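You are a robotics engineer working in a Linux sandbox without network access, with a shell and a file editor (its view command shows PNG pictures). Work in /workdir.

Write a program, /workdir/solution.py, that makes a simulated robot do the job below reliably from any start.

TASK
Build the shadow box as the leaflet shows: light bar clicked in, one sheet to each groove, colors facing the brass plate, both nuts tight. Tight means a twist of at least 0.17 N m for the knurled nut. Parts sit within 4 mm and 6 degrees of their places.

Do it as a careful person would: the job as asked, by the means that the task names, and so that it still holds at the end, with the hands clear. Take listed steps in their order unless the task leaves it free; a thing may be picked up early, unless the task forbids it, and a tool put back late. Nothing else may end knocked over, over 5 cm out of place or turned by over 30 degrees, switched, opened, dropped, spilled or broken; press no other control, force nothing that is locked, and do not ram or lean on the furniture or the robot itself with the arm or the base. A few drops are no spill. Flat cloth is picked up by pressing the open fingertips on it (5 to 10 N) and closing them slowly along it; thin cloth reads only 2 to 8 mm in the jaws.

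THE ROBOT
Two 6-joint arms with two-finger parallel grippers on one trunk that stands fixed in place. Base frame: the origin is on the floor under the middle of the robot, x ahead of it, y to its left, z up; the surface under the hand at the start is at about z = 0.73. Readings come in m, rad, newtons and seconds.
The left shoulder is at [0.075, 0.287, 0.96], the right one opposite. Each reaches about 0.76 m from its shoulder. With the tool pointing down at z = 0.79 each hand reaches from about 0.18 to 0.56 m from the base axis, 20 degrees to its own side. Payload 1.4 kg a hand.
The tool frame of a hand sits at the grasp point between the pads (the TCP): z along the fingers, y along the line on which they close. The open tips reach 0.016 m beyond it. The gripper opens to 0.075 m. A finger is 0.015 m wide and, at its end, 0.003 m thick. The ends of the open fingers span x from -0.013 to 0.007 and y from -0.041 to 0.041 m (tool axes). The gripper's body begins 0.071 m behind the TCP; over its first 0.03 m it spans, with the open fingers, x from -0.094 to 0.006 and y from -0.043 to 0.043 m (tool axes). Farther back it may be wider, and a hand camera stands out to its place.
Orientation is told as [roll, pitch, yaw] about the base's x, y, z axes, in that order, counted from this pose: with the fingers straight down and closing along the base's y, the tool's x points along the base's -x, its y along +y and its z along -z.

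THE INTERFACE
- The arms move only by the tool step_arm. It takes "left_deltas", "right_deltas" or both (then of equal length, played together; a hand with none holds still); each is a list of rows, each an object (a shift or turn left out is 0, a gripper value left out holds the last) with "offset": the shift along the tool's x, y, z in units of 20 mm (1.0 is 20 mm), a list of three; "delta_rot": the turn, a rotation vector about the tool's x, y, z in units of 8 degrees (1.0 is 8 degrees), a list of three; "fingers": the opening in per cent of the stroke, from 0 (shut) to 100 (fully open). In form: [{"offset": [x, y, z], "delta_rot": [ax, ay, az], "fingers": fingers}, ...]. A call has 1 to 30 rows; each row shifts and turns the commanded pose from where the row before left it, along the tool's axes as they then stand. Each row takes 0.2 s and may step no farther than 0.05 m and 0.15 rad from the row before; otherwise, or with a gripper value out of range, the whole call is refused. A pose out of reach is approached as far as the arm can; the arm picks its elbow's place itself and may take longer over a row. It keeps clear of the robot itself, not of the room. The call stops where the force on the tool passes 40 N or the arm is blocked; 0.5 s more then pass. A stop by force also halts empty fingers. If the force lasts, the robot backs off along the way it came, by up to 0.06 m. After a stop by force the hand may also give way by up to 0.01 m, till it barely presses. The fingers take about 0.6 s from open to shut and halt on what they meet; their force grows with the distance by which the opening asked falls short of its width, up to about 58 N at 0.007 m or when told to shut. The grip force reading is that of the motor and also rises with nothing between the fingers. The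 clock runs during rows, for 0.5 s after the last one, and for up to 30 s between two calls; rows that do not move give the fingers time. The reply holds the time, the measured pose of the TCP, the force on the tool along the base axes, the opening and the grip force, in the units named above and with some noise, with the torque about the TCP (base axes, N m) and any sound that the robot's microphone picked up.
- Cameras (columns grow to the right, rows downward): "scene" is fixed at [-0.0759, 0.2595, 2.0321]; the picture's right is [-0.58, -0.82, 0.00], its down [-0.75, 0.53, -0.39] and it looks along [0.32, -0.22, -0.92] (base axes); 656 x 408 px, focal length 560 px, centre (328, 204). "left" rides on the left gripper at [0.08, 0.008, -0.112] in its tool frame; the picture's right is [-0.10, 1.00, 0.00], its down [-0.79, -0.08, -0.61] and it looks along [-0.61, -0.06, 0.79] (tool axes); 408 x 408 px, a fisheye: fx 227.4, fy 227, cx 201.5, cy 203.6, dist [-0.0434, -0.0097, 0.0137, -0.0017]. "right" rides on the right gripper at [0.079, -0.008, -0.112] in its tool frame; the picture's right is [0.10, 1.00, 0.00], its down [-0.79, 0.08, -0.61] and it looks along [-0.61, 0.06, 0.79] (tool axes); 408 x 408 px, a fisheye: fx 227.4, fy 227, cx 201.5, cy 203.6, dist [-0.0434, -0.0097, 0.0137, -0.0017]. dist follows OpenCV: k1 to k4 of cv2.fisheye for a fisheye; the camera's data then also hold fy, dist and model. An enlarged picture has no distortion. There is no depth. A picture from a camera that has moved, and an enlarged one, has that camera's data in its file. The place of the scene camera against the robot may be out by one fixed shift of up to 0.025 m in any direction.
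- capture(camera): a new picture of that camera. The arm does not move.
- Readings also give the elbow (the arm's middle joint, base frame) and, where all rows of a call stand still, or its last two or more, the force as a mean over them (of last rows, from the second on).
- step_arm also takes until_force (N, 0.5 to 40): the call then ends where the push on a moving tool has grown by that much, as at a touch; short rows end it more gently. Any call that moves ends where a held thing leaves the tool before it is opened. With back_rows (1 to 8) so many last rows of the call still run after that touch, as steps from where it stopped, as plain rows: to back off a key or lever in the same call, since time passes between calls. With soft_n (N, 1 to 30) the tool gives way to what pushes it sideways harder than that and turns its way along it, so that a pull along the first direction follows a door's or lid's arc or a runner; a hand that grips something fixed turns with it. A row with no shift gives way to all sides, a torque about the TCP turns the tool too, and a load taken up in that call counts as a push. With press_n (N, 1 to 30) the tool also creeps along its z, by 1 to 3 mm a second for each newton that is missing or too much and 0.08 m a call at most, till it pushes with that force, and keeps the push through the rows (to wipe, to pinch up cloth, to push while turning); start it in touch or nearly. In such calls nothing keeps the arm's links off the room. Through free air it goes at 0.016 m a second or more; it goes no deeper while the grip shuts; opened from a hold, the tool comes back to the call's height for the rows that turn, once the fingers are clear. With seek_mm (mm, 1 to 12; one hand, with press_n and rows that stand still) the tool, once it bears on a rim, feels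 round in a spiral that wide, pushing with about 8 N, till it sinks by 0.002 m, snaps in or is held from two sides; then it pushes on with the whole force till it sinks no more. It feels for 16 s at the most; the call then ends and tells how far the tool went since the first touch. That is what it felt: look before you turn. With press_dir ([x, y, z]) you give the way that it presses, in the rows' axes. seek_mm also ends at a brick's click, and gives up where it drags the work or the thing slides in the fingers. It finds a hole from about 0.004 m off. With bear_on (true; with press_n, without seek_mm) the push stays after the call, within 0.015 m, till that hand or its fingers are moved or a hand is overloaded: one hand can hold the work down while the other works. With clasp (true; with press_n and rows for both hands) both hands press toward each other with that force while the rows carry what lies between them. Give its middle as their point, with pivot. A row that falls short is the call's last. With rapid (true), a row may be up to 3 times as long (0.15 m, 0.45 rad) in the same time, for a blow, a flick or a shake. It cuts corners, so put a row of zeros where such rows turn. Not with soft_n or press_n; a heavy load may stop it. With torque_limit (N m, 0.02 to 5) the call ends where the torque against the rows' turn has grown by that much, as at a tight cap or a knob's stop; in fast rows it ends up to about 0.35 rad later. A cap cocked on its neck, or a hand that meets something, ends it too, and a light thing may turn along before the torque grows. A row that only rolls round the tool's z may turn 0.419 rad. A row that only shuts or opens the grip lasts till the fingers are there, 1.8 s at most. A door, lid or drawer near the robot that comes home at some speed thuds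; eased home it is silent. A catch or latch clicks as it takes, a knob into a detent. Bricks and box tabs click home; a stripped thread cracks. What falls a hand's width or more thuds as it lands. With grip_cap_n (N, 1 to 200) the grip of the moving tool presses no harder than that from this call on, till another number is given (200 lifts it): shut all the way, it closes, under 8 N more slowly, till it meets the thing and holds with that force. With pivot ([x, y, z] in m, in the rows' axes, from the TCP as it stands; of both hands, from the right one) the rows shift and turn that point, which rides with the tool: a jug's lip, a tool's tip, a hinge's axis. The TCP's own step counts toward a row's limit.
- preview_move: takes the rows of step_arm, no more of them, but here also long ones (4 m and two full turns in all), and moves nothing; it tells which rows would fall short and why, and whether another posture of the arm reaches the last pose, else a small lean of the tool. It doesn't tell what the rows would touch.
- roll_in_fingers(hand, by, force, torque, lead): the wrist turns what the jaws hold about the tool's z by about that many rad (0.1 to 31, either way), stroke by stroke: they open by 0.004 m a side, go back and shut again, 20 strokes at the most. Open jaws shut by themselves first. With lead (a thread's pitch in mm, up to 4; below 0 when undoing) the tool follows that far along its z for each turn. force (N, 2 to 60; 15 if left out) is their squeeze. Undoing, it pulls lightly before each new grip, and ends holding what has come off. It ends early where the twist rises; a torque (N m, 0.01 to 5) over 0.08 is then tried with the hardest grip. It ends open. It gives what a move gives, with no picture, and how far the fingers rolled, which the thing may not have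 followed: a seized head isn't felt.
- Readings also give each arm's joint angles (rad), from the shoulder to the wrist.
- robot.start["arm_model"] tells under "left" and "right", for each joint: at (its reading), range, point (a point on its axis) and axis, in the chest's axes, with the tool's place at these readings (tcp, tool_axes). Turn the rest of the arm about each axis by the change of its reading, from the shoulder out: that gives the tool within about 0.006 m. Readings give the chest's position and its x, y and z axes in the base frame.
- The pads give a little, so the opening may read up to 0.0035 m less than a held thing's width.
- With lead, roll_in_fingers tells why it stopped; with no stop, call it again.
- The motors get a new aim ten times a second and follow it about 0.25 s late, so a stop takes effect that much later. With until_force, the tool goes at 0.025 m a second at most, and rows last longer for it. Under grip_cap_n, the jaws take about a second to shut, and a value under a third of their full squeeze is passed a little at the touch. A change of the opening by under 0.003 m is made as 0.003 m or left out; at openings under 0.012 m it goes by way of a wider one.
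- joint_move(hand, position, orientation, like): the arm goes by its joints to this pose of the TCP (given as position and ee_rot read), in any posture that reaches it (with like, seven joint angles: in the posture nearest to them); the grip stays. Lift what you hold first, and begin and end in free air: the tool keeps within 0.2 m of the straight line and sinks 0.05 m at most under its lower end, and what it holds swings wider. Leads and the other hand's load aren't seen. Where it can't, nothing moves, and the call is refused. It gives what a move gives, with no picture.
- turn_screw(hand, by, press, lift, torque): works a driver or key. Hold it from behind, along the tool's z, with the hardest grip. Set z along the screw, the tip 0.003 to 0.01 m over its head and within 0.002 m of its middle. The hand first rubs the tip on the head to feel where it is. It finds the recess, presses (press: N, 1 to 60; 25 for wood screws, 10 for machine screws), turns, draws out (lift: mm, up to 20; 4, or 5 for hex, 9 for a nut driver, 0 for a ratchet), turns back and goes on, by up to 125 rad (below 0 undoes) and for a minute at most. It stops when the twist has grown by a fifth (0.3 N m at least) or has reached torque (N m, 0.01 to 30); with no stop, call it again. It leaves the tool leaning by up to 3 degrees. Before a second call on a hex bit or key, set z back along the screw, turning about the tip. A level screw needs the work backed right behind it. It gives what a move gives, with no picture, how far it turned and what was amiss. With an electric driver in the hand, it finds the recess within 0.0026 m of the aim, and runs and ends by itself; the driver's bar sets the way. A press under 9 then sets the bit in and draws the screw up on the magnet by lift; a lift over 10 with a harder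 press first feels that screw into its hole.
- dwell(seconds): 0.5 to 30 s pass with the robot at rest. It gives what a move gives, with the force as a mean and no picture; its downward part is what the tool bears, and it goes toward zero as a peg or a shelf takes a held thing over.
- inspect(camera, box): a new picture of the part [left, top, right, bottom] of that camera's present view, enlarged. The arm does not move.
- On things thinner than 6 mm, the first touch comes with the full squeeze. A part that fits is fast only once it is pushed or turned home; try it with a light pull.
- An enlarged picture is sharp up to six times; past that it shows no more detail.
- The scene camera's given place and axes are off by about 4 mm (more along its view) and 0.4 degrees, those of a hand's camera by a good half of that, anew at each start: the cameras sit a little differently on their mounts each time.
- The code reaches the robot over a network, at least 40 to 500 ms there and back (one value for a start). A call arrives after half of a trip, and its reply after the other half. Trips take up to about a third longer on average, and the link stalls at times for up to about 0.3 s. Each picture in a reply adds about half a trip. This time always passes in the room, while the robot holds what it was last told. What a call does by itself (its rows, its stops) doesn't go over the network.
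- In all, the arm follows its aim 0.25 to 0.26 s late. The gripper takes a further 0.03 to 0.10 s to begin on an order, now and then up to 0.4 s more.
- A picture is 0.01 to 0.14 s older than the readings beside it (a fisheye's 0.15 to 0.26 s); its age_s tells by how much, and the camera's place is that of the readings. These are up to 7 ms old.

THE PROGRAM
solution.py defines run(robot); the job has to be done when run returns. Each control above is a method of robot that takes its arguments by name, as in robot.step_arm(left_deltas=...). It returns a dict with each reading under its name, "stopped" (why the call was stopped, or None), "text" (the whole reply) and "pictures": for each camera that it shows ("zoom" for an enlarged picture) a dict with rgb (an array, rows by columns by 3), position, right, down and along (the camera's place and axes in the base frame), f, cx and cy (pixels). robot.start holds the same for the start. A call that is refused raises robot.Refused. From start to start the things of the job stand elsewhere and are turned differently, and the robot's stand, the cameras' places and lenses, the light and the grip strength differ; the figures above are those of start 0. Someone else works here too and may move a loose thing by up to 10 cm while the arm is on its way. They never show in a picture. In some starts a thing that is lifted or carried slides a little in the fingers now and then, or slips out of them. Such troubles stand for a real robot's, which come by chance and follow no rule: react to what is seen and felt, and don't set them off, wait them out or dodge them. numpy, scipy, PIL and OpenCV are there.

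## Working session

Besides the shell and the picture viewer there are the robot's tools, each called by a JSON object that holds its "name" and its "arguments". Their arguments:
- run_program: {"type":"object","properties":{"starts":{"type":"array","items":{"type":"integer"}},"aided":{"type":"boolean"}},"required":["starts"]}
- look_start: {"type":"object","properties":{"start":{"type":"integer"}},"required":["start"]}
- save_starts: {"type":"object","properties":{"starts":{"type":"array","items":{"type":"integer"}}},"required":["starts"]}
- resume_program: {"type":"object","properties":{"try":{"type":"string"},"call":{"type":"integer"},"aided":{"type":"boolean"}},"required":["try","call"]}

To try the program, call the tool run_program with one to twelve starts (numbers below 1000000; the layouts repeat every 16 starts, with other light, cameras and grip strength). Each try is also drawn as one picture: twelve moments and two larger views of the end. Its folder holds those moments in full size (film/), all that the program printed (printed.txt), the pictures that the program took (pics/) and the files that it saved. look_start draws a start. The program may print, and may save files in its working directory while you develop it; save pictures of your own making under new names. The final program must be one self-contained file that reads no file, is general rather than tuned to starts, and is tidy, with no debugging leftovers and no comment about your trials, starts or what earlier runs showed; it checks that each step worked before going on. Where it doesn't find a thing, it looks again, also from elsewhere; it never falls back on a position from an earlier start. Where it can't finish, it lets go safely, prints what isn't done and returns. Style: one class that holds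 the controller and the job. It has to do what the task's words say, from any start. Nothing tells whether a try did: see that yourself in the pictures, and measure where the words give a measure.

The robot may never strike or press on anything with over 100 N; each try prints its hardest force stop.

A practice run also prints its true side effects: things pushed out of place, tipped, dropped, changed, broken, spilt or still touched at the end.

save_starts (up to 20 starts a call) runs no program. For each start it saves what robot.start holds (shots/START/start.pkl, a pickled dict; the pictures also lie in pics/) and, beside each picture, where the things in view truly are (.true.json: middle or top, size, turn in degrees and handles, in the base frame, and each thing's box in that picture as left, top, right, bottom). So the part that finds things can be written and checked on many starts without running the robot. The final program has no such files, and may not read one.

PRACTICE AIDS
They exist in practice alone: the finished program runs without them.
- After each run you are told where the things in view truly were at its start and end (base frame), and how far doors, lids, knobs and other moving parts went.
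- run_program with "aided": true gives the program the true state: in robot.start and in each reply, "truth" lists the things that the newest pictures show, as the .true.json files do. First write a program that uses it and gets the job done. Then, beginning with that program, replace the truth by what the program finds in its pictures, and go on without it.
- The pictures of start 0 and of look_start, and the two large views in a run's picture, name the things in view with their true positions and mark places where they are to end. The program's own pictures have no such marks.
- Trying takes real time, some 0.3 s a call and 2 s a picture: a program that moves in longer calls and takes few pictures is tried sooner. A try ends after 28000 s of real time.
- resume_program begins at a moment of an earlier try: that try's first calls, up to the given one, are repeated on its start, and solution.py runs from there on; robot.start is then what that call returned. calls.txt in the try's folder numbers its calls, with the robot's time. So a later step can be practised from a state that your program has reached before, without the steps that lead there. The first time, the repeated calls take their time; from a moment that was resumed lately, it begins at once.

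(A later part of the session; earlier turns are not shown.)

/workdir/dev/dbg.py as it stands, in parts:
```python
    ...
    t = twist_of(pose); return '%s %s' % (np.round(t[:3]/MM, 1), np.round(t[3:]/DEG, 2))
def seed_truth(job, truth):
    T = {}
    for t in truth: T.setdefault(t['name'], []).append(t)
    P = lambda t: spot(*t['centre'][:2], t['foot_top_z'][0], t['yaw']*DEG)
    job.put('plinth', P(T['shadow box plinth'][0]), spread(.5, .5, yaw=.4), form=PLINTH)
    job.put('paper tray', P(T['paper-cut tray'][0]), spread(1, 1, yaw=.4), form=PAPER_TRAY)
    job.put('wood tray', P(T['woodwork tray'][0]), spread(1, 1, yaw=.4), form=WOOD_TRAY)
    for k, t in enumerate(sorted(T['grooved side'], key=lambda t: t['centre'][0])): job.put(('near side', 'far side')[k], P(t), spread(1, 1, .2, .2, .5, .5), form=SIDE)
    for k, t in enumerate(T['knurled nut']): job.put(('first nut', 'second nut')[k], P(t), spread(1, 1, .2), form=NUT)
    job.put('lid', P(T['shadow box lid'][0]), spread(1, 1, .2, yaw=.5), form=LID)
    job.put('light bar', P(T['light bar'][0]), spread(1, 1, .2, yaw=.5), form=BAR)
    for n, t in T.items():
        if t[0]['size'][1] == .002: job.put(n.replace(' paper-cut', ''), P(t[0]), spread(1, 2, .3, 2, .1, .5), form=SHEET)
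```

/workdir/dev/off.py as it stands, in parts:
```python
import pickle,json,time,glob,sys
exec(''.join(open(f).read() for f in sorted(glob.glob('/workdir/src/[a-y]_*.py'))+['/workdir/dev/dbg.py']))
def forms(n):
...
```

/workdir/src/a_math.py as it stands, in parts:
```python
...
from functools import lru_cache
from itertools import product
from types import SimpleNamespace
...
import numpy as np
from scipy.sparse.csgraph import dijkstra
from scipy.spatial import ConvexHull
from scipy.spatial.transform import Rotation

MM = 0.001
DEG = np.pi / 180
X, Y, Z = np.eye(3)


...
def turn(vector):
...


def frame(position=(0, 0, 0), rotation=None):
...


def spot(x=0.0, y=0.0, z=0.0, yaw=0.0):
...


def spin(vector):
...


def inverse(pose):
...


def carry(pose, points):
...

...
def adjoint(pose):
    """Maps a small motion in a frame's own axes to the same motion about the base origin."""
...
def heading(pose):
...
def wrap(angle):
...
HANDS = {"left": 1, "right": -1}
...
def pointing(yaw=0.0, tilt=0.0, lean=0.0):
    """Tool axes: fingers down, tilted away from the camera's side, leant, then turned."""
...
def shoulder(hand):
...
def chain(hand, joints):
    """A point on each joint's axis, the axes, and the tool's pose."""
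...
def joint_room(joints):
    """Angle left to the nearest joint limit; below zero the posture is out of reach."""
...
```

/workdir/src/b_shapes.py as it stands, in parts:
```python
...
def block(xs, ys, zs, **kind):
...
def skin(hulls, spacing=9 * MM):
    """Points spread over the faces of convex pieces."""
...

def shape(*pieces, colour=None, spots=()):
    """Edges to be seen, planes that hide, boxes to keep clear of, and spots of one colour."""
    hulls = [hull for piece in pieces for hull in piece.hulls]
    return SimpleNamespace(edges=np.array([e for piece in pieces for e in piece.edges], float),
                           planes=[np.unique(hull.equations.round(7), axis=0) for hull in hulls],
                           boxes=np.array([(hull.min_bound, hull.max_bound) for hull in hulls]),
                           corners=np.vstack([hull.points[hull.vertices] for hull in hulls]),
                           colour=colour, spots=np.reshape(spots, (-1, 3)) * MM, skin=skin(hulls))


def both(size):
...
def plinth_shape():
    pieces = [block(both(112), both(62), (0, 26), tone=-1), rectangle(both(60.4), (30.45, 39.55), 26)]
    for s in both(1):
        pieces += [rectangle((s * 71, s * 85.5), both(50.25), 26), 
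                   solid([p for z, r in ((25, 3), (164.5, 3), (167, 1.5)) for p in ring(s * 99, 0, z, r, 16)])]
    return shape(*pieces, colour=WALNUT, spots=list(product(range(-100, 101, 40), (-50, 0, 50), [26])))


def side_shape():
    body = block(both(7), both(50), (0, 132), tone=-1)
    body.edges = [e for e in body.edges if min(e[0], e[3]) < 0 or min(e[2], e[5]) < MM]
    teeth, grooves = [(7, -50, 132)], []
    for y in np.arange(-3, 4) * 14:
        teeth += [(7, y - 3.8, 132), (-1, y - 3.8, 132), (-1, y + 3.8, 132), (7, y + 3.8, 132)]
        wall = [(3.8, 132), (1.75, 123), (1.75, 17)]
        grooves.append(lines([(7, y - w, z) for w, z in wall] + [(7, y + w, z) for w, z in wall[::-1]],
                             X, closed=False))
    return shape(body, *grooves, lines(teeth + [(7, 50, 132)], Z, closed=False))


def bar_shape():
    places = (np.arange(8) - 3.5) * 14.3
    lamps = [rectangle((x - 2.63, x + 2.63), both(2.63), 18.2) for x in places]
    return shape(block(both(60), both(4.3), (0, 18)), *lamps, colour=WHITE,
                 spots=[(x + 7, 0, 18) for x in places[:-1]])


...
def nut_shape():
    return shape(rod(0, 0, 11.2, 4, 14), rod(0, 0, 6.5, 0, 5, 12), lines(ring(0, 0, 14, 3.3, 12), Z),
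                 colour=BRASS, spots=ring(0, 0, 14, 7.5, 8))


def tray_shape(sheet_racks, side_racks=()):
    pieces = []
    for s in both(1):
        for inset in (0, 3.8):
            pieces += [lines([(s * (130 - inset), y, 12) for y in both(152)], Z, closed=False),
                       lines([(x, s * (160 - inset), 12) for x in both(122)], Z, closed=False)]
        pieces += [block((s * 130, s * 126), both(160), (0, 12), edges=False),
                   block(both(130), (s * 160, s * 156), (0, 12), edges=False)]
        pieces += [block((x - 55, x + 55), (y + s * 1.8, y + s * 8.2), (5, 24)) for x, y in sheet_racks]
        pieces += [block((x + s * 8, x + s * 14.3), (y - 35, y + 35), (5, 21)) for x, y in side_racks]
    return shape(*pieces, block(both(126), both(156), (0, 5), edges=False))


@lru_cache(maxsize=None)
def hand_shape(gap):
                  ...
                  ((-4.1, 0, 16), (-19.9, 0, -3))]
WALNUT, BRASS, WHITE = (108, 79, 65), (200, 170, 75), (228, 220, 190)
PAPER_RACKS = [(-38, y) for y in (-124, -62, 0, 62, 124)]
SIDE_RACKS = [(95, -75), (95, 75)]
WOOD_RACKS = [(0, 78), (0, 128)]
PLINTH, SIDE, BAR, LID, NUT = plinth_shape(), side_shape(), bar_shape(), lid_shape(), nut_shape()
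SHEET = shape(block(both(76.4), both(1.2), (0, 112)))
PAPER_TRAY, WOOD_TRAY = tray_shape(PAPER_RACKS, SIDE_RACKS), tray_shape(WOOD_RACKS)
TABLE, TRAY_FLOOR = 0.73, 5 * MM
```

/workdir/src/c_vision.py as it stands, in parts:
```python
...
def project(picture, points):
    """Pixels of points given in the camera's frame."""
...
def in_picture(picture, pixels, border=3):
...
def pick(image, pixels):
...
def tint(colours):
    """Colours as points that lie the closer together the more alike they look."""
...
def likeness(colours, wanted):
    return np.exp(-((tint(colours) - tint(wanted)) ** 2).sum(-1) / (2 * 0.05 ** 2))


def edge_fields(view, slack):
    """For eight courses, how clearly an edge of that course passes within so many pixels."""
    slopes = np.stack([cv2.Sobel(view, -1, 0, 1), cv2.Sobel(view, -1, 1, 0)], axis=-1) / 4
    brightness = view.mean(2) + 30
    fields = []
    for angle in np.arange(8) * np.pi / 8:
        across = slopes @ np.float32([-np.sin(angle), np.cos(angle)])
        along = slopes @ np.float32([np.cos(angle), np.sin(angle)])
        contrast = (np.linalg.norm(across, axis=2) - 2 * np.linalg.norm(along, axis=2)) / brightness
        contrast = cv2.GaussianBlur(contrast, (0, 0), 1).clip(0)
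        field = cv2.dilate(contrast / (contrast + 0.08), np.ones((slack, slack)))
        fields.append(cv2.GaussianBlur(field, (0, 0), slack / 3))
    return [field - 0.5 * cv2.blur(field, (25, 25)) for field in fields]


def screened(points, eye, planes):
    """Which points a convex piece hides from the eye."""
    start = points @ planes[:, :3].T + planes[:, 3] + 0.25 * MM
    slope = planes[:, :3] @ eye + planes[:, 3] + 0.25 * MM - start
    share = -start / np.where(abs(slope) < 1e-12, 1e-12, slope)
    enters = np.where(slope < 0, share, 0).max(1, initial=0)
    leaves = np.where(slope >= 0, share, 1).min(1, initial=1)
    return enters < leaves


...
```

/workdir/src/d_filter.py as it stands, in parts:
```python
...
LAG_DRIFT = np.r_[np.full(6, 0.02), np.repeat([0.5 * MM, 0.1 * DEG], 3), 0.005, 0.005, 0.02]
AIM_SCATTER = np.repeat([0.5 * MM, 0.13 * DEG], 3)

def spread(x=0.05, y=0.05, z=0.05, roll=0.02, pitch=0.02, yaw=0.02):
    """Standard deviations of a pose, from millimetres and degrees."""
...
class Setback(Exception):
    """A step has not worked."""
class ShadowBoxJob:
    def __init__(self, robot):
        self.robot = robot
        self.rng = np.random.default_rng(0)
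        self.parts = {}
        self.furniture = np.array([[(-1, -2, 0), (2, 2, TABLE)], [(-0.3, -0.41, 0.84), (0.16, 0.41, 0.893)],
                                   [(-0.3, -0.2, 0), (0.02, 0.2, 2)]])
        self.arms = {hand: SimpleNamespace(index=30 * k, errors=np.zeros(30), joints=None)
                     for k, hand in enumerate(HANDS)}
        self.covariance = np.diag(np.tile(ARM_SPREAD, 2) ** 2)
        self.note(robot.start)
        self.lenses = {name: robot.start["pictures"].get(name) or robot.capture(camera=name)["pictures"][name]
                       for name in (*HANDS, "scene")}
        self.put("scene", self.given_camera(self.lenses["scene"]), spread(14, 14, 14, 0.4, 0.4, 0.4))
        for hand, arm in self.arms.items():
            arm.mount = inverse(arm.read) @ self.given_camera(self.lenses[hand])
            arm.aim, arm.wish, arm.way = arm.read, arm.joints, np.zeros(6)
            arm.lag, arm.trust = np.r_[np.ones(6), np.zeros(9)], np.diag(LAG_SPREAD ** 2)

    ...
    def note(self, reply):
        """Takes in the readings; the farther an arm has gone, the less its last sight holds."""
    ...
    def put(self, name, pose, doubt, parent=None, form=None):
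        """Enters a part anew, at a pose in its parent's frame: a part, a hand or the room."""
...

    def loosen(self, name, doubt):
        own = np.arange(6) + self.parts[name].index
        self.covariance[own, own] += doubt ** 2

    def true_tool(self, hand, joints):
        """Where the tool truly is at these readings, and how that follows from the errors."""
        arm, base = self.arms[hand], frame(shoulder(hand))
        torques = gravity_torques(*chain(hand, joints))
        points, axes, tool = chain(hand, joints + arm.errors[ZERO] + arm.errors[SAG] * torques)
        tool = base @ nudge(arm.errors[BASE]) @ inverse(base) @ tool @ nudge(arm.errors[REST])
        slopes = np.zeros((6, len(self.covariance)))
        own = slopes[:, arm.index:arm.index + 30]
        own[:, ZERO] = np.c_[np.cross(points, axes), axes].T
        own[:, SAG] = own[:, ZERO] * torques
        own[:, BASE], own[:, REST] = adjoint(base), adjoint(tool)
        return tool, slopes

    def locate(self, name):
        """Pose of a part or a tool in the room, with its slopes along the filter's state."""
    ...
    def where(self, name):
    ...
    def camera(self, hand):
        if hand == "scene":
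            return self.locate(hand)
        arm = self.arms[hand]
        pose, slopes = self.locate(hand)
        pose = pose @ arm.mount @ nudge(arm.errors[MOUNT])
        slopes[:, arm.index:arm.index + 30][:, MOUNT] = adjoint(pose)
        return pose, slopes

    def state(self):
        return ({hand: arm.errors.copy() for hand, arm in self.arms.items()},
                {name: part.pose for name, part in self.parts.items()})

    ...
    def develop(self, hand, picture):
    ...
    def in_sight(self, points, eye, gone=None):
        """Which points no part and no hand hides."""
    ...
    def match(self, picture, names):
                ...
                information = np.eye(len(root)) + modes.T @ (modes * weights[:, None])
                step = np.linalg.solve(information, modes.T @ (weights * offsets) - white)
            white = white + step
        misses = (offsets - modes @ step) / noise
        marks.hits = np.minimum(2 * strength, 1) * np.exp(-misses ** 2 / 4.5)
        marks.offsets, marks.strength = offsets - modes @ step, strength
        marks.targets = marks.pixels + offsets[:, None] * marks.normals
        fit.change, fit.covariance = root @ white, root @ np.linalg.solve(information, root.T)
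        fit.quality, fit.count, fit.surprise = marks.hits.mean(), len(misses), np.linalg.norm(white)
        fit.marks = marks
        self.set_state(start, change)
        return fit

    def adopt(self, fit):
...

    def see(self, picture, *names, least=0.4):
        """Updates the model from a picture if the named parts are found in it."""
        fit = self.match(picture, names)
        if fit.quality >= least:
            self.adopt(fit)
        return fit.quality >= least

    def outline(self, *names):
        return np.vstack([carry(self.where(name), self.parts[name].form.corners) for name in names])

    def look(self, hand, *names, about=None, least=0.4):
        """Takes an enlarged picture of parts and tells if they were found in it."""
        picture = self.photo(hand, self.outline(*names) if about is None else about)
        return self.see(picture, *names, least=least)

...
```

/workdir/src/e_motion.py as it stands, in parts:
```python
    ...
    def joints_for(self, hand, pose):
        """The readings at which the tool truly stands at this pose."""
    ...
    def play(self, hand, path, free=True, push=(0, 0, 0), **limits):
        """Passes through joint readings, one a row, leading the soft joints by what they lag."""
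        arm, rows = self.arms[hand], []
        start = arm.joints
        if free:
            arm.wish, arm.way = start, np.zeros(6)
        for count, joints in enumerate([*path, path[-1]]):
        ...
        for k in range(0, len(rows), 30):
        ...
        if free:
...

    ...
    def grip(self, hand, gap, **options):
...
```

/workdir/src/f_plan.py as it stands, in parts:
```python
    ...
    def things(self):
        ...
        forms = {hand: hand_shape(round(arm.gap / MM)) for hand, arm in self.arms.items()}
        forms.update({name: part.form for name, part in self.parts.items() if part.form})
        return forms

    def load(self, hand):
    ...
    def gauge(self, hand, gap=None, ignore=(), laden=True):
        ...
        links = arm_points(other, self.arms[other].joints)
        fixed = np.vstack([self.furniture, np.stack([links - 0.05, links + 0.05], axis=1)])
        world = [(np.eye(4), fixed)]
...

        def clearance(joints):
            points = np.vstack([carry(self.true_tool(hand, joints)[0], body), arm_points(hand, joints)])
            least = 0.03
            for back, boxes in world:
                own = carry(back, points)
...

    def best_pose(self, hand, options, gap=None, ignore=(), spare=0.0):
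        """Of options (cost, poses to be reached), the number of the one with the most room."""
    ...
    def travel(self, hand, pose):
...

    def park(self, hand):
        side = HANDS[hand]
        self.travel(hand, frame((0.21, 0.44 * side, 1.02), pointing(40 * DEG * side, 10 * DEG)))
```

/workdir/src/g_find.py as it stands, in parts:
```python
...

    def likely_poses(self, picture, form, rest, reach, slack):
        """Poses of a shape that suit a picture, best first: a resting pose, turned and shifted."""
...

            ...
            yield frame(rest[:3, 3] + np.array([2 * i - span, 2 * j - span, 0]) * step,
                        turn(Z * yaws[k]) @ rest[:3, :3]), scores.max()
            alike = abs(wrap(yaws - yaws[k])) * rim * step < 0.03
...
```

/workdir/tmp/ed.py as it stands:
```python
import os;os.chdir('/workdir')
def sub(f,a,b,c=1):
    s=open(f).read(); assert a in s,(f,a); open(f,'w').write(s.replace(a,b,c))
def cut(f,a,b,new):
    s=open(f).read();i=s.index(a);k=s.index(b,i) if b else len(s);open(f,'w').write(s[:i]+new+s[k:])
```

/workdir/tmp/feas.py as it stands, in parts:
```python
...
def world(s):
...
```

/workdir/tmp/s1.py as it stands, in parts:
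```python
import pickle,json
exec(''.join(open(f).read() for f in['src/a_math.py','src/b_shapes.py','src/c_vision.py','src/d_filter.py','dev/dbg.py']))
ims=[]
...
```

```bash
cd /workdir; cp -r src tmp/src_v1; python3 - <<'E'
exec(open('tmp/ed.py').read())
f='src/a_math.py'
sub(f,'from itertools import product','from itertools import islice, product')
sub(f,'from scipy.sparse.csgraph','from scipy.optimize import linear_sum_assignment\nfrom scipy.sparse.csgraph')
f='src/b_shapes.py'
sub(f,'def shape(*pieces, colour=None, spots=()):','def shape(*pieces, width=0, colour=None, spots=()):')
sub(f,'colour=colour, spots=np.reshape(spots, (-1, 3)) * MM, skin=skin(hulls))','skin=skin(hulls), width=width * MM, colour=colour,\n                           spots=np.reshape(spots, (-1, 3)) * MM)')
sub(f,'shape(*pieces, colour=WALNUT,','shape(*pieces, width=22.5, colour=WALNUT,')
sub(f,'Z, closed=False))\n\n\ndef bar','Z, closed=False), width=14)\n\n\ndef bar')
sub(f,'*lamps, colour=WHITE','*lamps, width=8.6, colour=WHITE')
sub(f,'*holes,\n                 colour=WALNUT','*holes,\n                 width=22, colour=WALNUT')
sub(f,'colour=BRASS, spots','width=22.4, colour=BRASS, spots')
sub(f,'(0, 5), edges=False))\n\n\n@lru','(0, 5), edges=False), width=3.8)\n\n\n@lru')
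sub(f,'SHEET = shape(block(both(76.4), both(1.2), (0, 112)))','''SHEET = shape(block(both(76.4), both(1.2), (0, 112)), width=2.4,
              spots=[(x, -1.2, z) for x in range(-70, 71, 10) for z in range(67, 108, 10)
                     if abs(x) == 70 or z == 107])
# The sheets with their colours, in the order of their grooves from the back.
SHEETS = {"back board": (190, 160, 55), "moon": (105, 135, 165), "fir": (75, 118, 85),
          "squirrel": (115, 60, 55), "cat": (172, 105, 60), "rabbit": (45, 45, 45),
          "front pane": (200, 195, 185)}
TRAYS = {"left": "paper tray", "right": "wood tray"}
RACKED = {"left": list(SHEETS)[1:-1], "right": ["back board", "front pane"]}
NUTS = {"left": "left nut", "right": "right nut"}''')
f='src/d_filter.py'
cut(f,'        self.furniture = ','        self.arms =','''        self.furniture = {"table": [(-1, -2, 0), (2, 2, TABLE)],
                          "shelf": [(-0.3, -0.41, 0.84), (0.16, 0.41, 0.893)],
                          "trunk": [(-0.3, -0.2, 0), (0.02, 0.2, 2)],
                          "unseen things": [(0, -2, 0), (2, 2, TABLE + 0.18)]}
        self.drawn = {hand: np.zeros(2) for hand in HANDS}
''')
cut(f,'        self.lenses = ','        for hand, arm in self.arms.items():\n            arm.mount','''        self.lenses = {hand: robot.start["pictures"][hand] for hand in HANDS}
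''')
cut(f,'    def loosen(','    def true_tool','''    def loosen(self, name, doubt):
        """Adds doubt to a part's pose: in its own axes, or in the tool's if it is held."""
        part = self.parts[name]
        modes = adjoint(inverse(part.pose) if part.parent in HANDS else np.eye(4)) * doubt
        own = slice(part.index, part.index + 6)
        self.covariance[own, own] += modes @ modes.T

''')
sub(f,'''        if hand == "scene":
            return self.locate(hand)
''','')
sub(f,'''        fit.quality, fit.count, fit.surprise = marks.hits.mean(), len(misses), np.linalg.norm(white)
''','''        first = marks.hits[marks.part == 0]
        fit.quality = min(marks.hits.mean(), (first.sum() + 2) / (len(first) + 4))
        fit.count, fit.surprise = len(misses), np.linalg.norm(white)
''')
cut(f,'    def see(','    def outline','''    def see(self, picture, *names, strays=()):
        """Updates the model if the named parts are in a picture; strays tell how they may be off."""
        best, covariance = self.match(picture, names), self.covariance
        for name, doubt in strays:
            if best.quality < 0.75:
                self.covariance = covariance.copy()
                self.loosen(name, doubt)
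                fit = self.match(picture, names)
                best = fit if fit.quality > best.quality + 0.08 else best
        self.covariance = covariance
        if best.quality >= FOUND:
            self.adopt(best)
        return best.quality >= FOUND

''')
cut(f,'    def look(',None,'''    def look(self, hand, *names, about=None, strays=()):
        """Takes an enlarged picture of parts and tells if they were found in it."""
        picture = self.photo(hand, self.outline(*names) if about is None else about)
        return self.see(picture, *names, strays=strays)

    def sight_fingers(self, hand):
        """The fingertips show how the camera sits on its mount."""
        self.grip(hand, 0.03)
        self.look(hand, hand, about=carry(self.where(hand), [(0, -0.025, 0.016), (0, 0.025, -0.02)]))
''')
sub(f,'''AIM_SCATTER =''','''FOUND = 0.48
AIM_SCATTER =''')
f='src/e_motion.py'
sub(f,'''        if free:
            self.learn_lag''','''        if free and "out of reach" not in self.reply["text"]:
            self.learn_lag''')
f='src/f_plan.py'
sub(f,'np.vstack([self.furniture, np.stack([links - 0.05, links + 0.05], axis=1)])','np.array([*self.furniture.values(), *zip(links - 0.05, links + 0.05)])')
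sub(f,' for name, part in self.parts.items() if part.form})',' for name, part in self.parts.items()})')
sub(f,'''            least = 0.03
''','''            upper_arm = np.linspace(shoulder(hand) - 0.04 * Z, chain(hand, joints)[0][2], 6)
            least = min(0.03, cdist(points[:len(body):5], upper_arm).min() - 0.06)
''')
sub('src/a_math.py','from scipy.spatial.transform','from scipy.spatial.distance import cdist\nfrom scipy.spatial.transform')
sub(f,'''    def park(self, hand):
        side = HANDS[hand]
        self.travel(hand, frame((0.21, 0.44 * side, 1.02), pointing(40 * DEG * side, 10 * DEG)))
''','''    def park(self, hand):
        side = HANDS[hand]
        self.travel(hand, frame((0.21, 0.44 * side, 1.02), pointing(40 * DEG * side, 10 * DEG)))

    def watch(self, hand, points, yaw):
        """Sets a free hand's camera where it sees some points from aside; tells if it got there."""
        arm, options = self.arms[hand], []
        self.grip(hand, 0.075)
        for aside, tilt, distance in product(range(-60, 61, 15), (0, 15, 30, 45), (0.23, 0.28, 0.34)):
            target = arm.mount[:3, 3] + distance * turn(-Y * 22 * DEG) @ Z
            pose = frame(points.mean(0), pointing(yaw + aside * DEG, tilt * DEG)) @ frame(-target)
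            if joint_room(self.joints_for(hand, pose)) > 0:
                hidden = 1 - self.in_sight(points, carry(pose, arm.mount[:3, 3]), hand).mean()
                options.append((5 * hidden + (aside / 60) ** 2 + 4 * distance - tilt / 100, [pose]))
        for _ in range(min(4, len(options))):
            number, cost = self.best_pose(hand, options, spare=0.015)
            with suppress(Setback):
                if cost < 7:
                    self.travel(hand, options.pop(number)[1][0])
                    return True
        return False
''')
f='src/g_find.py'
sub(f,'def likely_poses(self, picture, form, rest, reach, slack):','def likely_poses(self, picture, form, rest, reach):')
sub(f,'edge_fields(view, slack)','edge_fields(view)')
sub(f,'''@ rest[:3, :3]), scores.max()''','''@ rest[:3, :3])''')
sub('src/c_vision.py','def edge_fields(view, slack):\n    """For eight courses, how clearly an edge of that course passes within so many pixels."""','def edge_fields(view):\n    """For eight courses, how clearly an edge of that course passes near each pixel."""')
sub('src/c_vision.py','np.ones((slack, slack))','np.ones((3, 3))')
sub('src/c_vision.py','(0, 0), slack / 3)','(0, 0), 1)')
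open(f,'a').write('''
    def suppose(self, hand, name, pose):
        """Enters a part where a hand's camera shows it, so that it shares that camera's error."""
        if name in ("lid", "light bar") and np.sin(heading(pose)) > 0:
            pose = pose @ spin(np.pi * Z)
        self.put(name, pose, spread(4, 4, 0.3, yaw=2.5))
        camera, slopes = self.camera(hand)
        ray, flow = (pose - camera)[:3, 3], adjoint(frame(-pose[:3, 3])) @ slopes
        level = np.vstack([flow[:3] - np.outer(ray / ray[2], flow[2]), np.outer(Z, flow[5])])
        mixing, index = np.eye(len(self.covariance)), self.parts[name].index
        mixing[index:index + 6] += adjoint(frame(rotation=pose[:3, :3].T)) @ level
        self.covariance = mixing @ self.covariance @ mixing.T

    def ground(self, name, point):
        """The height of the table or tray under a part."""
        trays = [tray for tray in TRAYS.values() if tray in self.parts and tray != name]
        return TABLE + TRAY_FLOOR * any(
            (abs(carry(inverse(self.where(tray)), point)[:2]) < (0.127, 0.157)).all() for tray in trays)

    def pick_out(self, hand, name, form, middle, reach):
        """Searches the hand's present view for a part; tells if it was found."""
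        picture, fits = self.photo(hand), []
        others = [self.where(other)[:2, 3] for other, part in self.parts.items()
                  if other != name and other not in TRAYS.values() and part.form]
        self.put(name, spot(*middle[:2], TABLE), spread(), form=form)
        rest = spot(*middle[:2], self.ground(name, middle))
        for pose in islice(self.likely_poses(picture, form, rest, reach), 6):
            if name in TRAYS.values() or cdist([pose[:2, 3]], others + [middle[:2] + 1]).min() > 0.015:
                pose[2, 3] = self.ground(name, pose[:3, 3])
                self.suppose(hand, name, pose)
                fits.append(self.match(picture, [name]))
        best = max(fits, key=lambda fit: fit.quality, default=None)
        if best and best.quality > FOUND:
            self.adopt(best)
            return True
        return False
''')
E
cat > tmp/s3.py <<'E'
import sys;sys.path.insert(0,'tmp')
from feas import *
class J(ShadowBoxJob):
    def photo(self,hand,points=None): return self.pic
    def match(self,p,names):
        f=super().match(p,names);self.log.append((f.quality,self.where(names[0])));return f
for s in range(8):
    L=pickle.load(open(f'runs/011_start{s}/log.pkl','rb'));W=world(s)
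    j=J(SimpleNamespace(start=pickle.load(open(f'/workdir/shots/{s}/start.pkl','rb'))));out=[]
    for name,tn,form,i,c,reach in [('plinth','',PLINTH,4,(.38,-.03,0),.2),('paper tray','',PAPER_TRAY,2,(.4,.27,0),.2),('plinth','',PLINTH,10,(.38,-.03,0),.2),('wood tray','',WOOD_TRAY,8,(.4,-.33,0),.2),('lid','',LID,8,None,.2),('light bar','',BAR,8,None,.2),('left nut','first nut',NUT,8,None,.2),('right nut','first nut',NUT,8,None,.2)]:
        l=L[i];j.note(l['r']);j.pic=j.develop(l['cam'],l['pic']);j.log=[];t=time.time()
        ok=j.pick_out(l['cam'],name,form,np.array(c) if c else j.where('wood tray')[:3,3],reach)
        E=j.where(name);T=min([W.where(n) for n in (['first nut','second nut'] if tn else [name])],key=lambda T:np.linalg.norm((T-E)[:2,3]))
        d=np.linalg.norm((T-E)[:2,3])/MM;a=0 if tn else wrap(heading(E)-heading(T))/DEG
        far=[q for q,p in j.log if np.linalg.norm((p-E)[:2,3])>.03];flip=[q for q,p in j.log if np.linalg.norm((p-E)[:2,3])<.03 and abs(wrap(heading(p)-heading(E)))>2 and not tn]
        out.append('%s%s %.0f,%.0f q%.2f/%.2f/%.2f'%(name[:3],'' if ok else '!!',d,a,max([0]+[q for q,p in j.log]),max(flip+[0]),max(far+[0])))
    print(s,*out,'%.1fs'%(time.time()-t),sep='|')
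E
python3 tmp/s3.py
```

```text
0|pli 5,-2 q0.77/0.76/0.35|pap 13,-0 q0.52/0.00/0.36|pli 17,-2 q0.87/0.40/0.87|woo 17,-1 q0.67/0.56/0.40|lid 17,-1 q0.81/0.00/0.00|lig 17,-1 q0.72/0.00/0.46|lef!! 127,0 q0.00/0.00/0.00|rig!! 17,0 q0.00/0.00/0.00|0.3s
1|pli 17,0 q0.76/0.00/0.76|pap!! 30,-1 q0.44/0.00/0.36|pli 7,-1 q0.80/0.75/0.00|woo 7,-1 q0.60/0.41/0.53|lid 6,-0 q0.83/0.00/0.30|lig!! 290,-2 q0.23/0.00/0.23|lef!! 137,0 q0.00/0.00/0.00|rig!! 82,0 q0.00/0.00/0.00|0.3s
2|pli 7,3 q0.81/0.76/0.38|pap 8,2 q0.51/0.00/0.34|pli 5,-1 q0.82/0.74/0.43|woo 5,-1 q0.53/0.44/0.40|lid 5,-1 q0.69/0.00/0.30|lig 4,-0 q0.69/0.00/0.23|lef!! 192,0 q0.00/0.00/0.00|rig!! 207,0 q0.00/0.00/0.00|0.3s
3|pli 8,-1 q0.84/0.81/0.45|pap 12,-2 q0.56/0.35/0.43|pli 4,1 q0.73/0.67/0.40|woo 2,2 q0.55/0.42/0.49|lid 4,2 q0.72/0.00/0.00|lig!! 273,2 q0.22/0.00/0.21|lef!! 60,0 q0.00/0.00/0.00|rig!! 5,0 q0.00/0.00/0.00|0.3s
4|pli 23,-0 q0.88/0.00/0.88|pap 19,-1 q0.51/0.30/0.35|pli 11,5 q0.77/0.53/0.77|woo 16,3 q0.63/0.44/0.50|lid 15,3 q0.51/0.00/0.00|lig!! 137,90 q0.32/0.00/0.21|lef!! 154,0 q0.00/0.00/0.00|rig!! 124,0 q0.00/0.00/0.00|0.3s
5|pli 2,-1 q0.81/0.76/0.39|pap 6,-1 q0.54/0.00/0.38|pli 6,-3 q0.79/0.72/0.46|woo 11,-2 q0.64/0.51/0.45|lid 14,-3 q0.52/0.00/0.00|lig 17,-2 q0.65/0.00/0.29|lef!! 120,0 q0.00/0.00/0.00|rig!! 140,0 q0.00/0.00/0.00|0.3s
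6|pli 11,-0 q0.79/0.47/0.79|pap 14,-2 q0.48/0.00/0.35|pli 15,-1 q0.82/0.45/0.82|woo 14,-0 q0.62/0.43/0.47|lid 13,-0 q0.79/0.00/0.30|lig!! 237,37 q0.30/0.00/0.30|lef!! 70,0 q0.00/0.00/0.00|rig!! 14,0 q0.00/0.00/0.00|0.3s
7|pli 6,1 q0.74/0.69/0.32|pap 5,-1 q0.50/0.00/0.38|pli 20,-6 q0.78/0.72/0.41|woo 20,-4 q0.60/0.00/0.50|lid 12,-5 q0.66/0.00/0.00|lig!! 224,-6 q0.22/0.00/0.21|lef!! 201,0 q0.00/0.00/0.00|rig!! 70,0 q0.00/0.00/0.00|0.3s
```

```bash
cd /workdir; python3 - <<'E'
import pickle,cv2,numpy as np
ims=[]
for s in range(8):
    L=pickle.load(open(f'runs/011_start{s}/log.pkl','rb'));ims.append(L[9]['pic']['rgb'][...,::-1])
cv2.imwrite('tmp/m.png',np.vstack([np.hstack(ims[:4]),np.hstack(ims[4:])]))
E
```

```text
(no output)
```

View /workdir/tmp/m.png

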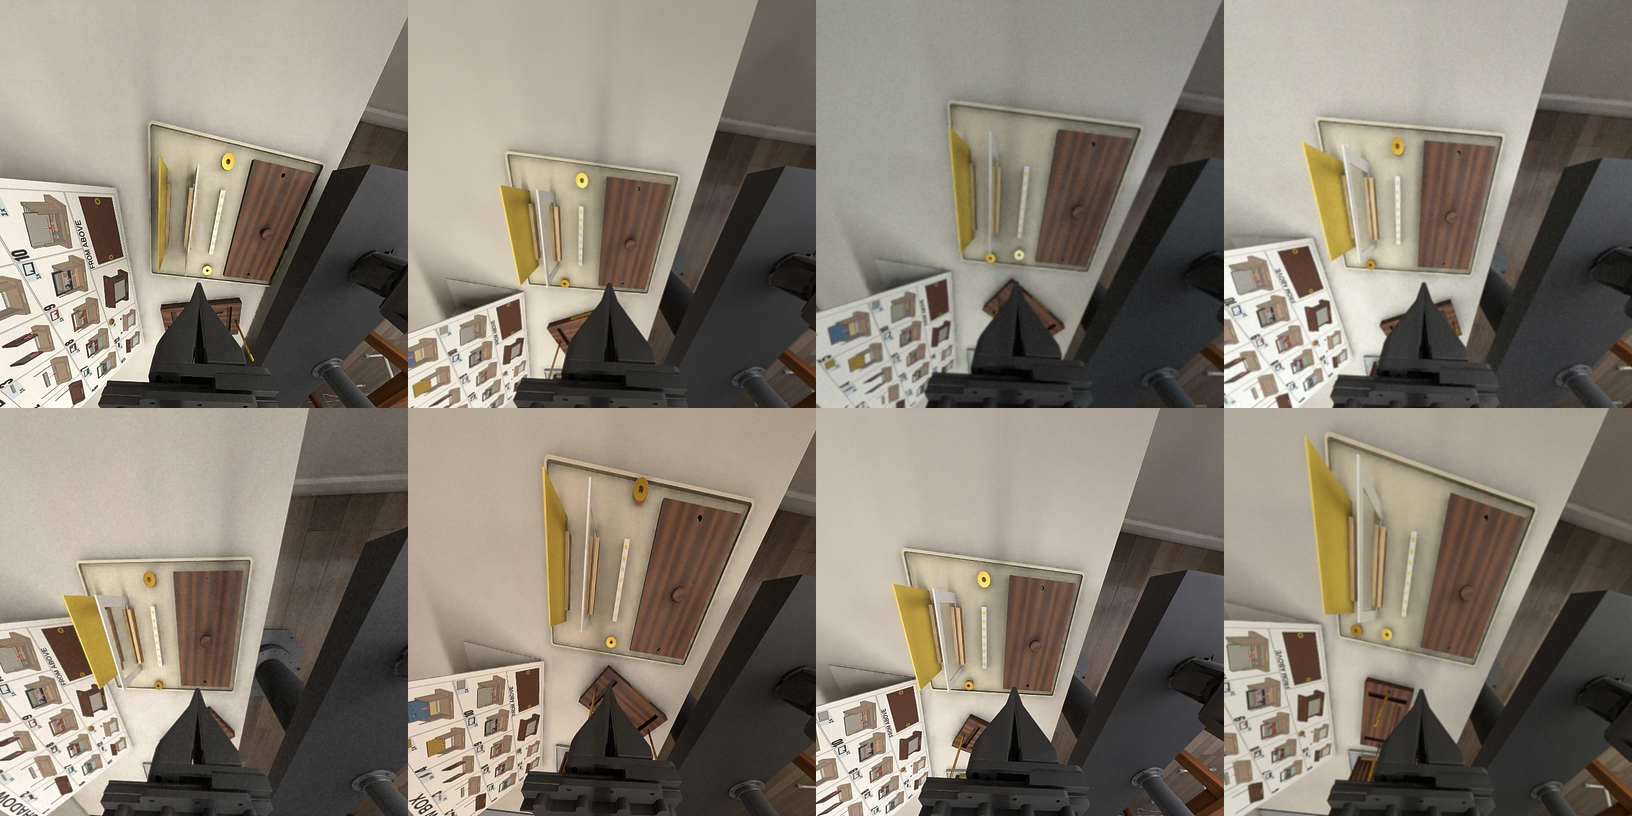

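```bash
cd /workdir; cat > src/g_find.py <<'E'

    # ------------------------------------------------------------ finding

    def likely_poses(self, picture, form, rest, reach):
        """Poses of a shape that suit a picture, best first: a resting pose, turned and shifted."""
        step, back = 1.5 * MM, inverse(self.camera(picture["hand"])[0])
        marks, courses, spots, halo = template(form, rest[:3, :3])
        span, rim = int(reach / step), int(np.linalg.norm(marks, axis=1).max() / step) + 8
        grid = (np.moveaxis(np.indices([2 * (span + rim) + 1] * 2), 0, -1) - span - rim) * step

        @lru_cache(maxsize=None)
        def layers(height):
            points = np.dstack([grid, np.full(grid.shape[:2], height * MM)]) + rest[:3, 3]
            pixels = project(picture, carry(back, points))
            view, shown = pick(picture["smooth"], pixels), in_picture(picture, pixels, 4)
            colour = [likeness(view, form.colour)] if form.colour else []
            return [layer * shown for layer in edge_fields(view) + colour]

        def mean(points, yaw, kinds=repeat(8)):
            cells = np.round(points @ turn(Z * yaw)[:2].T / step).astype(int) + rim
            return sum(layers(round(z / MM))[kind][i:i + 2 * span:2, j:j + 2 * span:2] / len(points)
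                       for (i, j), z, kind in zip(cells, points[:, 2], kinds))

        yaws = np.arange(0, 360, 4) * DEG
        scores = np.array([mean(marks, yaw, np.round((courses + yaw) / np.pi * 8).astype(int) % 8)
                           + 0.6 * mean(spots, yaw) - 0.5 * mean(halo, yaw) for yaw in yaws])
        while True:
            k, i, j = np.unravel_index(scores.argmax(), scores.shape)
            shift = np.array([2 * i - span, 2 * j - span, 0]) * step
            yield frame(rest[:3, 3] + shift, turn(Z * yaws[k]) @ rest[:3, :3])
            alike = abs(np.sin(yaws - yaws[k])) * rim * step < 0.04
            scores[alike, max(i - 5, 0):i + 6, max(j - 5, 0):j + 6] = -1

    def suppose(self, hand, name, pose):
        """Enters a part where a hand's camera shows it, so that it shares that camera's error."""
        self.put(name, pose, spread(4, 4, 0.3, yaw=2.5))
        camera, slopes = self.camera(hand)
        ray, flow = (pose - camera)[:3, 3], adjoint(frame(-pose[:3, 3])) @ slopes
        level = np.vstack([flow[:3] - np.outer(ray / ray[2], flow[2]), np.outer(Z, flow[5])])
        mixing, index = np.eye(len(self.covariance)), self.parts[name].index
        mixing[index:index + 6] += adjoint(frame(rotation=pose[:3, :3].T)) @ level
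        self.covariance = mixing @ self.covariance @ mixing.T

    def ground(self, name, point):
        """The height of the table or tray under a part."""
        places = [carry(inverse(self.where(tray)), point) for tray in TRAYS.values()
                  if tray in self.parts and tray != name]
        return TABLE + TRAY_FLOOR * any(abs(x) < 0.127 and abs(y) < 0.157 for x, y, _ in places)

    def pick_out(self, hand, name, form, middle, reach):
        """Searches a hand's present view for a part, and tells if it was found."""
        rest, fits = spot(*middle[:2], self.ground(name, middle)), []
        picture = self.photo(hand, carry(rest, reach * COMPASS) if reach < 0.19 else None)
        others = [self.where(other)[:3, 3] for other in self.parts.keys() - {name, *TRAYS.values()}]
        self.put(name, rest, spread(), form=form)
        for pose in islice(self.likely_poses(picture, form, rest, reach), 7):
            if name in TRAYS.values() or all(np.hypot(*(pose[:3, 3] - p)[:2]) > 0.015 for p in others):
                pose[2, 3] = self.ground(name, pose[:3, 3])
                close_up = self.photo(hand, carry(pose, form.corners))
                for way in (0, np.pi):
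                    self.suppose(hand, name, pose @ spot(yaw=way))
                    fits.append(self.match(close_up, [name]))
                if max(fit.quality for fit in fits) > 0.7:
                    break
        best = max(fits, key=lambda fit: fit.quality, default=None)
        if best and best.quality > FOUND:
            self.adopt(best)
        return best and best.quality > FOUND

    def find(self, hand, name, form, middle, reach):
        """Looks down on a place from several sides, ever more widely, till it finds a part."""
        side = HANDS[hand]
        self.grip(hand, 0)
        for yaw, aside, wider in ((90, 0, 0), (40, -0.03, 0.03), (90, 0.08, 0.1), (0, 0, 0.1)):
            x, y = np.clip(middle[0] - 0.06 * np.cos(yaw * DEG), 0.25, 0.39), middle[1] * side + aside
            with suppress(Setback):
                self.travel(hand, frame((x, max(y, 0) * side, 1.0), pointing(-yaw * DEG * side)))
            if self.pick_out(hand, name, form, middle, reach + wider):
                return
        self.put(name, spot(*middle[:2], TABLE), spread(), form=form)
        raise Setback(f"the {name} is not to be found")

    def find_in_tray(self, name, form):
        self.find("right", name, form, self.where("wood tray")[:3, 3], 0.15)

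    def survey(self):
        """Finds the plinth, both trays and what is in them."""
        for hand in HANDS:
            self.sight_fingers(hand)
            self.park(hand)
        for hand, form in (("left", PAPER_TRAY), ("right", WOOD_TRAY)):
            self.find(hand, "plinth", PLINTH, np.array([0.38, 0, TABLE]), 0.2)
            self.find(hand, TRAYS[hand], form, np.array([0.39, 0.3 * HANDS[hand], TABLE]), 0.2)
            if hand == "left":
                self.park(hand)
        for name, form in (("lid", LID), ("light bar", BAR), ("right nut", NUT), ("left nut", NUT)):
            self.find_in_tray(name, form)
        for name, rack in zip(("left side", "right side"), SIDE_RACKS):
            self.put(name, spot(*np.array(rack) * MM, TRAY_FLOOR), spread(1, 3, 0.2, 0.2, 1.5, 1),
                     "paper tray", SIDE)
        for hand, racks in (("left", PAPER_RACKS), ("right", WOOD_RACKS)):
            for name, rack in zip(RACKED[hand], racks):
                self.put(name, spot(*np.array(rack) * MM, TRAY_FLOOR), spread(2, 0.5, 0.2, 2.5, 0.1, 0.5),
                         TRAYS[hand], SHEET)
        self.middle = np.mean([self.where(tray)[:3, 3] for tray in TRAYS.values()], axis=0)
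        x, y, _ = self.middle
        self.furniture["leaflet"] = [(x + 0.225, y - 0.3, 0), (x + 0.5, y + 0.3, 1.0)]
        del self.furniture["unseen things"]

    def sort_sheets(self, hand):
        """Tells the sheets in a tray apart by their colours."""
        names, misfits = RACKED[hand], []
        self.watch(hand, np.vstack([carry(self.where(name), SHEET.spots) for name in names]), 0)
        for name in names:
            picture = self.photo(hand, self.outline(name))
            self.see(picture, name)
            camera, points = self.camera(hand)[0], carry(self.where(name), SHEET.spots)
            pixels = project(picture, carry(inverse(camera), points))
            shown = self.in_sight(points, camera[:3, 3]) & in_picture(picture, pixels)
            colours = pick(picture["smooth"], pixels[None])[0]
            misfits.append([-likeness(colours, SHEETS[other])[shown].sum() for other in names])
        order = linear_sum_assignment(misfits)[1]
        self.parts.update(zip([names[k] for k in order], [self.parts[name] for name in names]))
E
python3 - <<'E'
exec(open('tmp/ed.py').read())
sub('src/a_math.py','islice, product','islice, product, repeat')
sub('src/a_math.py','X, Y, Z = np.eye(3)','X, Y, Z = np.eye(3)\nCOMPASS = np.array([X, Y, -X, -Y])')
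sub('src/b_shapes.py','(228, 220, 190)','(300, 295, 270)')
sub('src/c_vision.py','def screened(','''def template(form, rotation):
    """A resting shape from above: marks on its edges, their courses, coloured spots, a halo."""
    edges = form.edges[(form.edges[:, 6:12].reshape(-1, 2, 3) @ rotation[2]).max(1) > 0.99]
    starts, courses = edges[:, :3] @ rotation.T, (edges[:, 3:6] - edges[:, :3]) @ rotation.T
    run = np.r_[0, np.cumsum(np.linalg.norm(courses, axis=1))]
    places = np.interp((np.arange(120) + 0.5) / 120 * run[-1], run, range(len(run)))
    which = places.astype(int)
    marks = starts[which] + (places - which)[:, None] * courses[which]
    spots = form.spots @ rotation.T
    halo = np.vstack([spots * (1, 0, 1) + Y * y for y in (marks[:, 1].min() - 7 * MM,
                                                          marks[:, 1].max() + 7 * MM)])
    return marks, np.arctan2(courses[which, 1], courses[which, 0]), spots, halo


def screened(''')
sub('dev/dbg.py',"def seed_truth","def seed_truth_old")
open('dev/dbg.py','a').write('''def true_poses(truth):
    T = {}
    for t in truth:
        n = {'shadow box plinth': 'plinth', 'paper-cut tray': 'paper tray', 'woodwork tray': 'wood tray', 'grooved side': 'side', 'knurled nut': 'nut', 'shadow box lid': 'lid'}.get(t['name'], t['name'].replace(' paper-cut', ''))
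        if 'foot_top_z' in t: T.setdefault(n, []).append(spot(*t['centre'][:2], t['foot_top_z'][0], t['yaw']*DEG))
    return T
def form_of(n):
    return PAPER_TRAY if n == 'paper tray' else WOOD_TRAY if n == 'wood tray' else dict(plinth=PLINTH, side=SIDE, nut=NUT, lid=LID, bar=BAR).get(n.split()[-1], SHEET)
def seed_truth(job, truth):
    T = true_poses(truth)
    for n in ['plinth', 'paper tray', 'wood tray', 'lid', 'light bar']: job.put(n, T[n][0], spread(1, 1, .2, yaw=.5), form=form_of(n))
    for n, p in zip(('left side', 'right side'), sorted(T['side'], key=lambda p: p[0, 3])): job.put(n, inverse(job.where('paper tray')) @ p, spread(1, 1, .2, .2, .5, .5), 'paper tray', SIDE)
    for n, p in zip(('right nut', 'left nut'), T['nut']): job.put(n, p, spread(1, 1, .2), form=NUT)
    for h in HANDS:
        for n in RACKED[h]: job.put(n, inverse(job.where(TRAYS[h])) @ T[n][0], spread(1, 2, .3, 2, .1, .5), TRAYS[h], SHEET)
    job.middle = np.mean([job.where(t)[:3, 3] for t in TRAYS.values()], axis=0); x, y, _ = job.middle
    job.furniture["leaflet"] = [(x + 0.225, y - 0.3, 0), (x + 0.5, y + 0.3, 1.0)]; del job.furniture["unseen things"]
''')
cut('dev/dbg.py','def seed_truth_old','def true_poses','')
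E
cat > tmp/s2.py <<'E'
import sys;sys.path.insert(0,'tmp')
from feas import *
for name,i in [('light bar',8),('light bar',9),('left nut',9),('right nut',9),('lid',9),('left nut',11)]:
    out=[]
    for s in range(8):
        L=pickle.load(open(f'runs/011_start{s}/log.pkl','rb'));j=world(s);l=L[i];j.note(l['r']);p=j.develop('right',l['pic'])
        j.see(p,'lid','wood tray')
        T=j.where(name);t=time.time()
        c_=list(islice(j.likely_poses(p,j.parts[name].form,spot(*j.where('wood tray')[:2,3],T[2,3]),.15 if i<10 else .25),10))
        ok=[k for k,q in enumerate(c_) if np.linalg.norm((q-T)[:2,3])<.012]
        out.append(ok[:1])
    print(name,i,*out,'%.1fs'%(time.time()-t))
E
python3 tmp/s2.py
```

```text
light bar 8 [0] [7] [0] [5] [] [] [5] [4] 0.2s
light bar 9 [1] [5] [0] [6] [] [1] [5] [5] 0.2s
left nut 9 [0] [0] [6] [0] [0] [1] [0] [0] 0.2s
right nut 9 [1] [1] [0] [1] [1] [0] [1] [1] 0.2s
lid 9 [0] [0] [0] [0] [0] [0] [0] [0] 0.4s
left nut 11 [] [] [0] [] [] [] [] [0] 0.4s
```

```bash
cd /workdir; python3 - <<'E'
exec(open('tmp/ed.py').read())
cut('src/c_vision.py','    halo = np.vstack','    return marks, np','''    halo = [spots * (1, 0, 1) + Y * y for y in (marks[:, 1].min() - 7 * MM, marks[:, 1].max() + 7 * MM)]
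''')
sub('src/g_find.py','''+ 0.6 * mean(spots, yaw) - 0.5 * mean(halo, yaw) for yaw in yaws])''','''+ WA * mean(spots, yaw) - WB * np.maximum(*[mean(side, yaw) for side in halo])
                           for yaw in yaws])''')
sub('tmp/s2.py','for name,i in','import feas,off\noff.WA,off.WB=map(float,sys.argv[1:3])\nfor name,i in')
E
for w in "1 .9" "1.5 1.2" ".8 .6"; do python3 tmp/s2.py $w | tr '\n' '|'; echo; done
```

```text
light bar 8 [0] [1] [0] [0] [9] [] [2] [2] 0.2s|light bar 9 [0] [0] [0] [0] [8] [0] [1] [0] 0.2s|left nut 9 [0] [1] [9] [0] [0] [3] [0] [0] 0.2s|right nut 9 [9] [0] [0] [1] [1] [0] [1] [1] 0.2s|lid 9 [0] [0] [0] [0] [0] [0] [0] [0] 0.4s|left nut 11 [] [] [0] [] [] [] [] [1] 0.5s|
light bar 8 [0] [0] [0] [0] [9] [] [1] [1] 0.2s|light bar 9 [0] [0] [0] [0] [7] [0] [1] [0] 0.2s|left nut 9 [0] [1] [9] [0] [0] [8] [0] [0] 0.2s|right nut 9 [9] [0] [0] [1] [1] [0] [1] [1] 0.2s|lid 9 [0] [0] [0] [0] [0] [0] [0] [0] 0.4s|left nut 11 [] [] [0] [] [] [] [] [1] 0.5s|
light bar 8 [0] [1] [0] [0] [8] [] [2] [1] 0.2s|light bar 9 [0] [0] [0] [0] [7] [0] [1] [0] 0.2s|left nut 9 [0] [0] [8] [0] [0] [1] [0] [0] 0.2s|right nut 9 [9] [1] [0] [1] [1] [0] [1] [1] 0.2s|lid 9 [0] [0] [0] [0] [0] [0] [0] [0] 0.4s|left nut 11 [] [] [0] [] [] [] [] [1] 0.5s|
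```

```bash
cd /workdir; python3 - <<'E'
exec(open('tmp/ed.py').read())
cut('src/c_vision.py','    halo = [','    return marks, np','''    low, high = marks.min(0), marks.max(0)
    rim = COMPASS * ((high - low) / 2 + 7 * MM)
    halo = [(low + high) / 2 * (1, 1, 0) + np.median(marks[:, 2]) * Z + rim[k]
            + np.outer(np.linspace(-0.4, 0.4, 5), rim[k - 1]) for k in range(4)]
''')
sub('src/g_find.py','np.maximum(*[mean(side, yaw) for side in halo])','np.max([mean(side, yaw) for side in halo], axis=0)')
sub('src/c_vision.py','''    return np.exp(-((tint(colours) - tint(wanted)) ** 2).sum(-1) / (2 * 0.05 ** 2))''','''    tolerance = 0.035 + 0.2 * np.linalg.norm(tint(wanted)[:2])
    return np.exp(-0.5 * ((tint(colours) - tint(wanted)) ** 2).sum(-1) / tolerance ** 2)''')
sub('src/b_shapes.py','(200, 170, 75)','(220, 190, 80)')
sub('tmp/s2.py',",('left nut',11)",",('plinth',10),('plinth',11)")
sub('tmp/s2.py',"j.see(p,'lid','wood tray')","j.see(p,*(['lid','wood tray'] if i<10 else ['plinth']))")
sub('tmp/s2.py',"spot(*j.where('wood tray')[:2,3],T[2,3]),.15 if i<10 else .25","spot(*(j.where('wood tray')[:2,3] if i<10 else (.38,0)),T[2,3]),.15 if i<10 else .2")
E
for w in "1 .9" "1 .6"; do python3 tmp/s2.py $w | tr '\n' '|'; echo; done
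```

```text
light bar 8 [0] [1] [0] [0] [7] [] [1] [3] 0.2s|light bar 9 [1] [0] [0] [1] [] [0] [1] [2] 0.2s|left nut 9 [0] [0] [1] [0] [0] [1] [0] [0] 0.2s|right nut 9 [1] [1] [0] [1] [1] [0] [1] [1] 0.2s|lid 9 [0] [0] [0] [0] [0] [0] [0] [0] 0.4s|plinth 10 [0] [0] [0] [0] [0] [0] [0] [0] 0.7s|plinth 11 [0] [0] [0] [0] [0] [0] [0] [0] 0.7s|
light bar 8 [0] [0] [0] [0] [7] [] [1] [2] 0.2s|light bar 9 [0] [0] [0] [0] [5] [0] [0] [0] 0.2s|left nut 9 [0] [0] [1] [0] [0] [1] [0] [0] 0.2s|right nut 9 [1] [1] [0] [1] [1] [0] [1] [1] 0.2s|lid 9 [0] [0] [0] [0] [0] [0] [0] [0] 0.4s|plinth 10 [0] [0] [0] [0] [0] [0] [0] [0] 0.7s|plinth 11 [0] [0] [0] [0] [0] [0] [0] [0] 0.7s|
```

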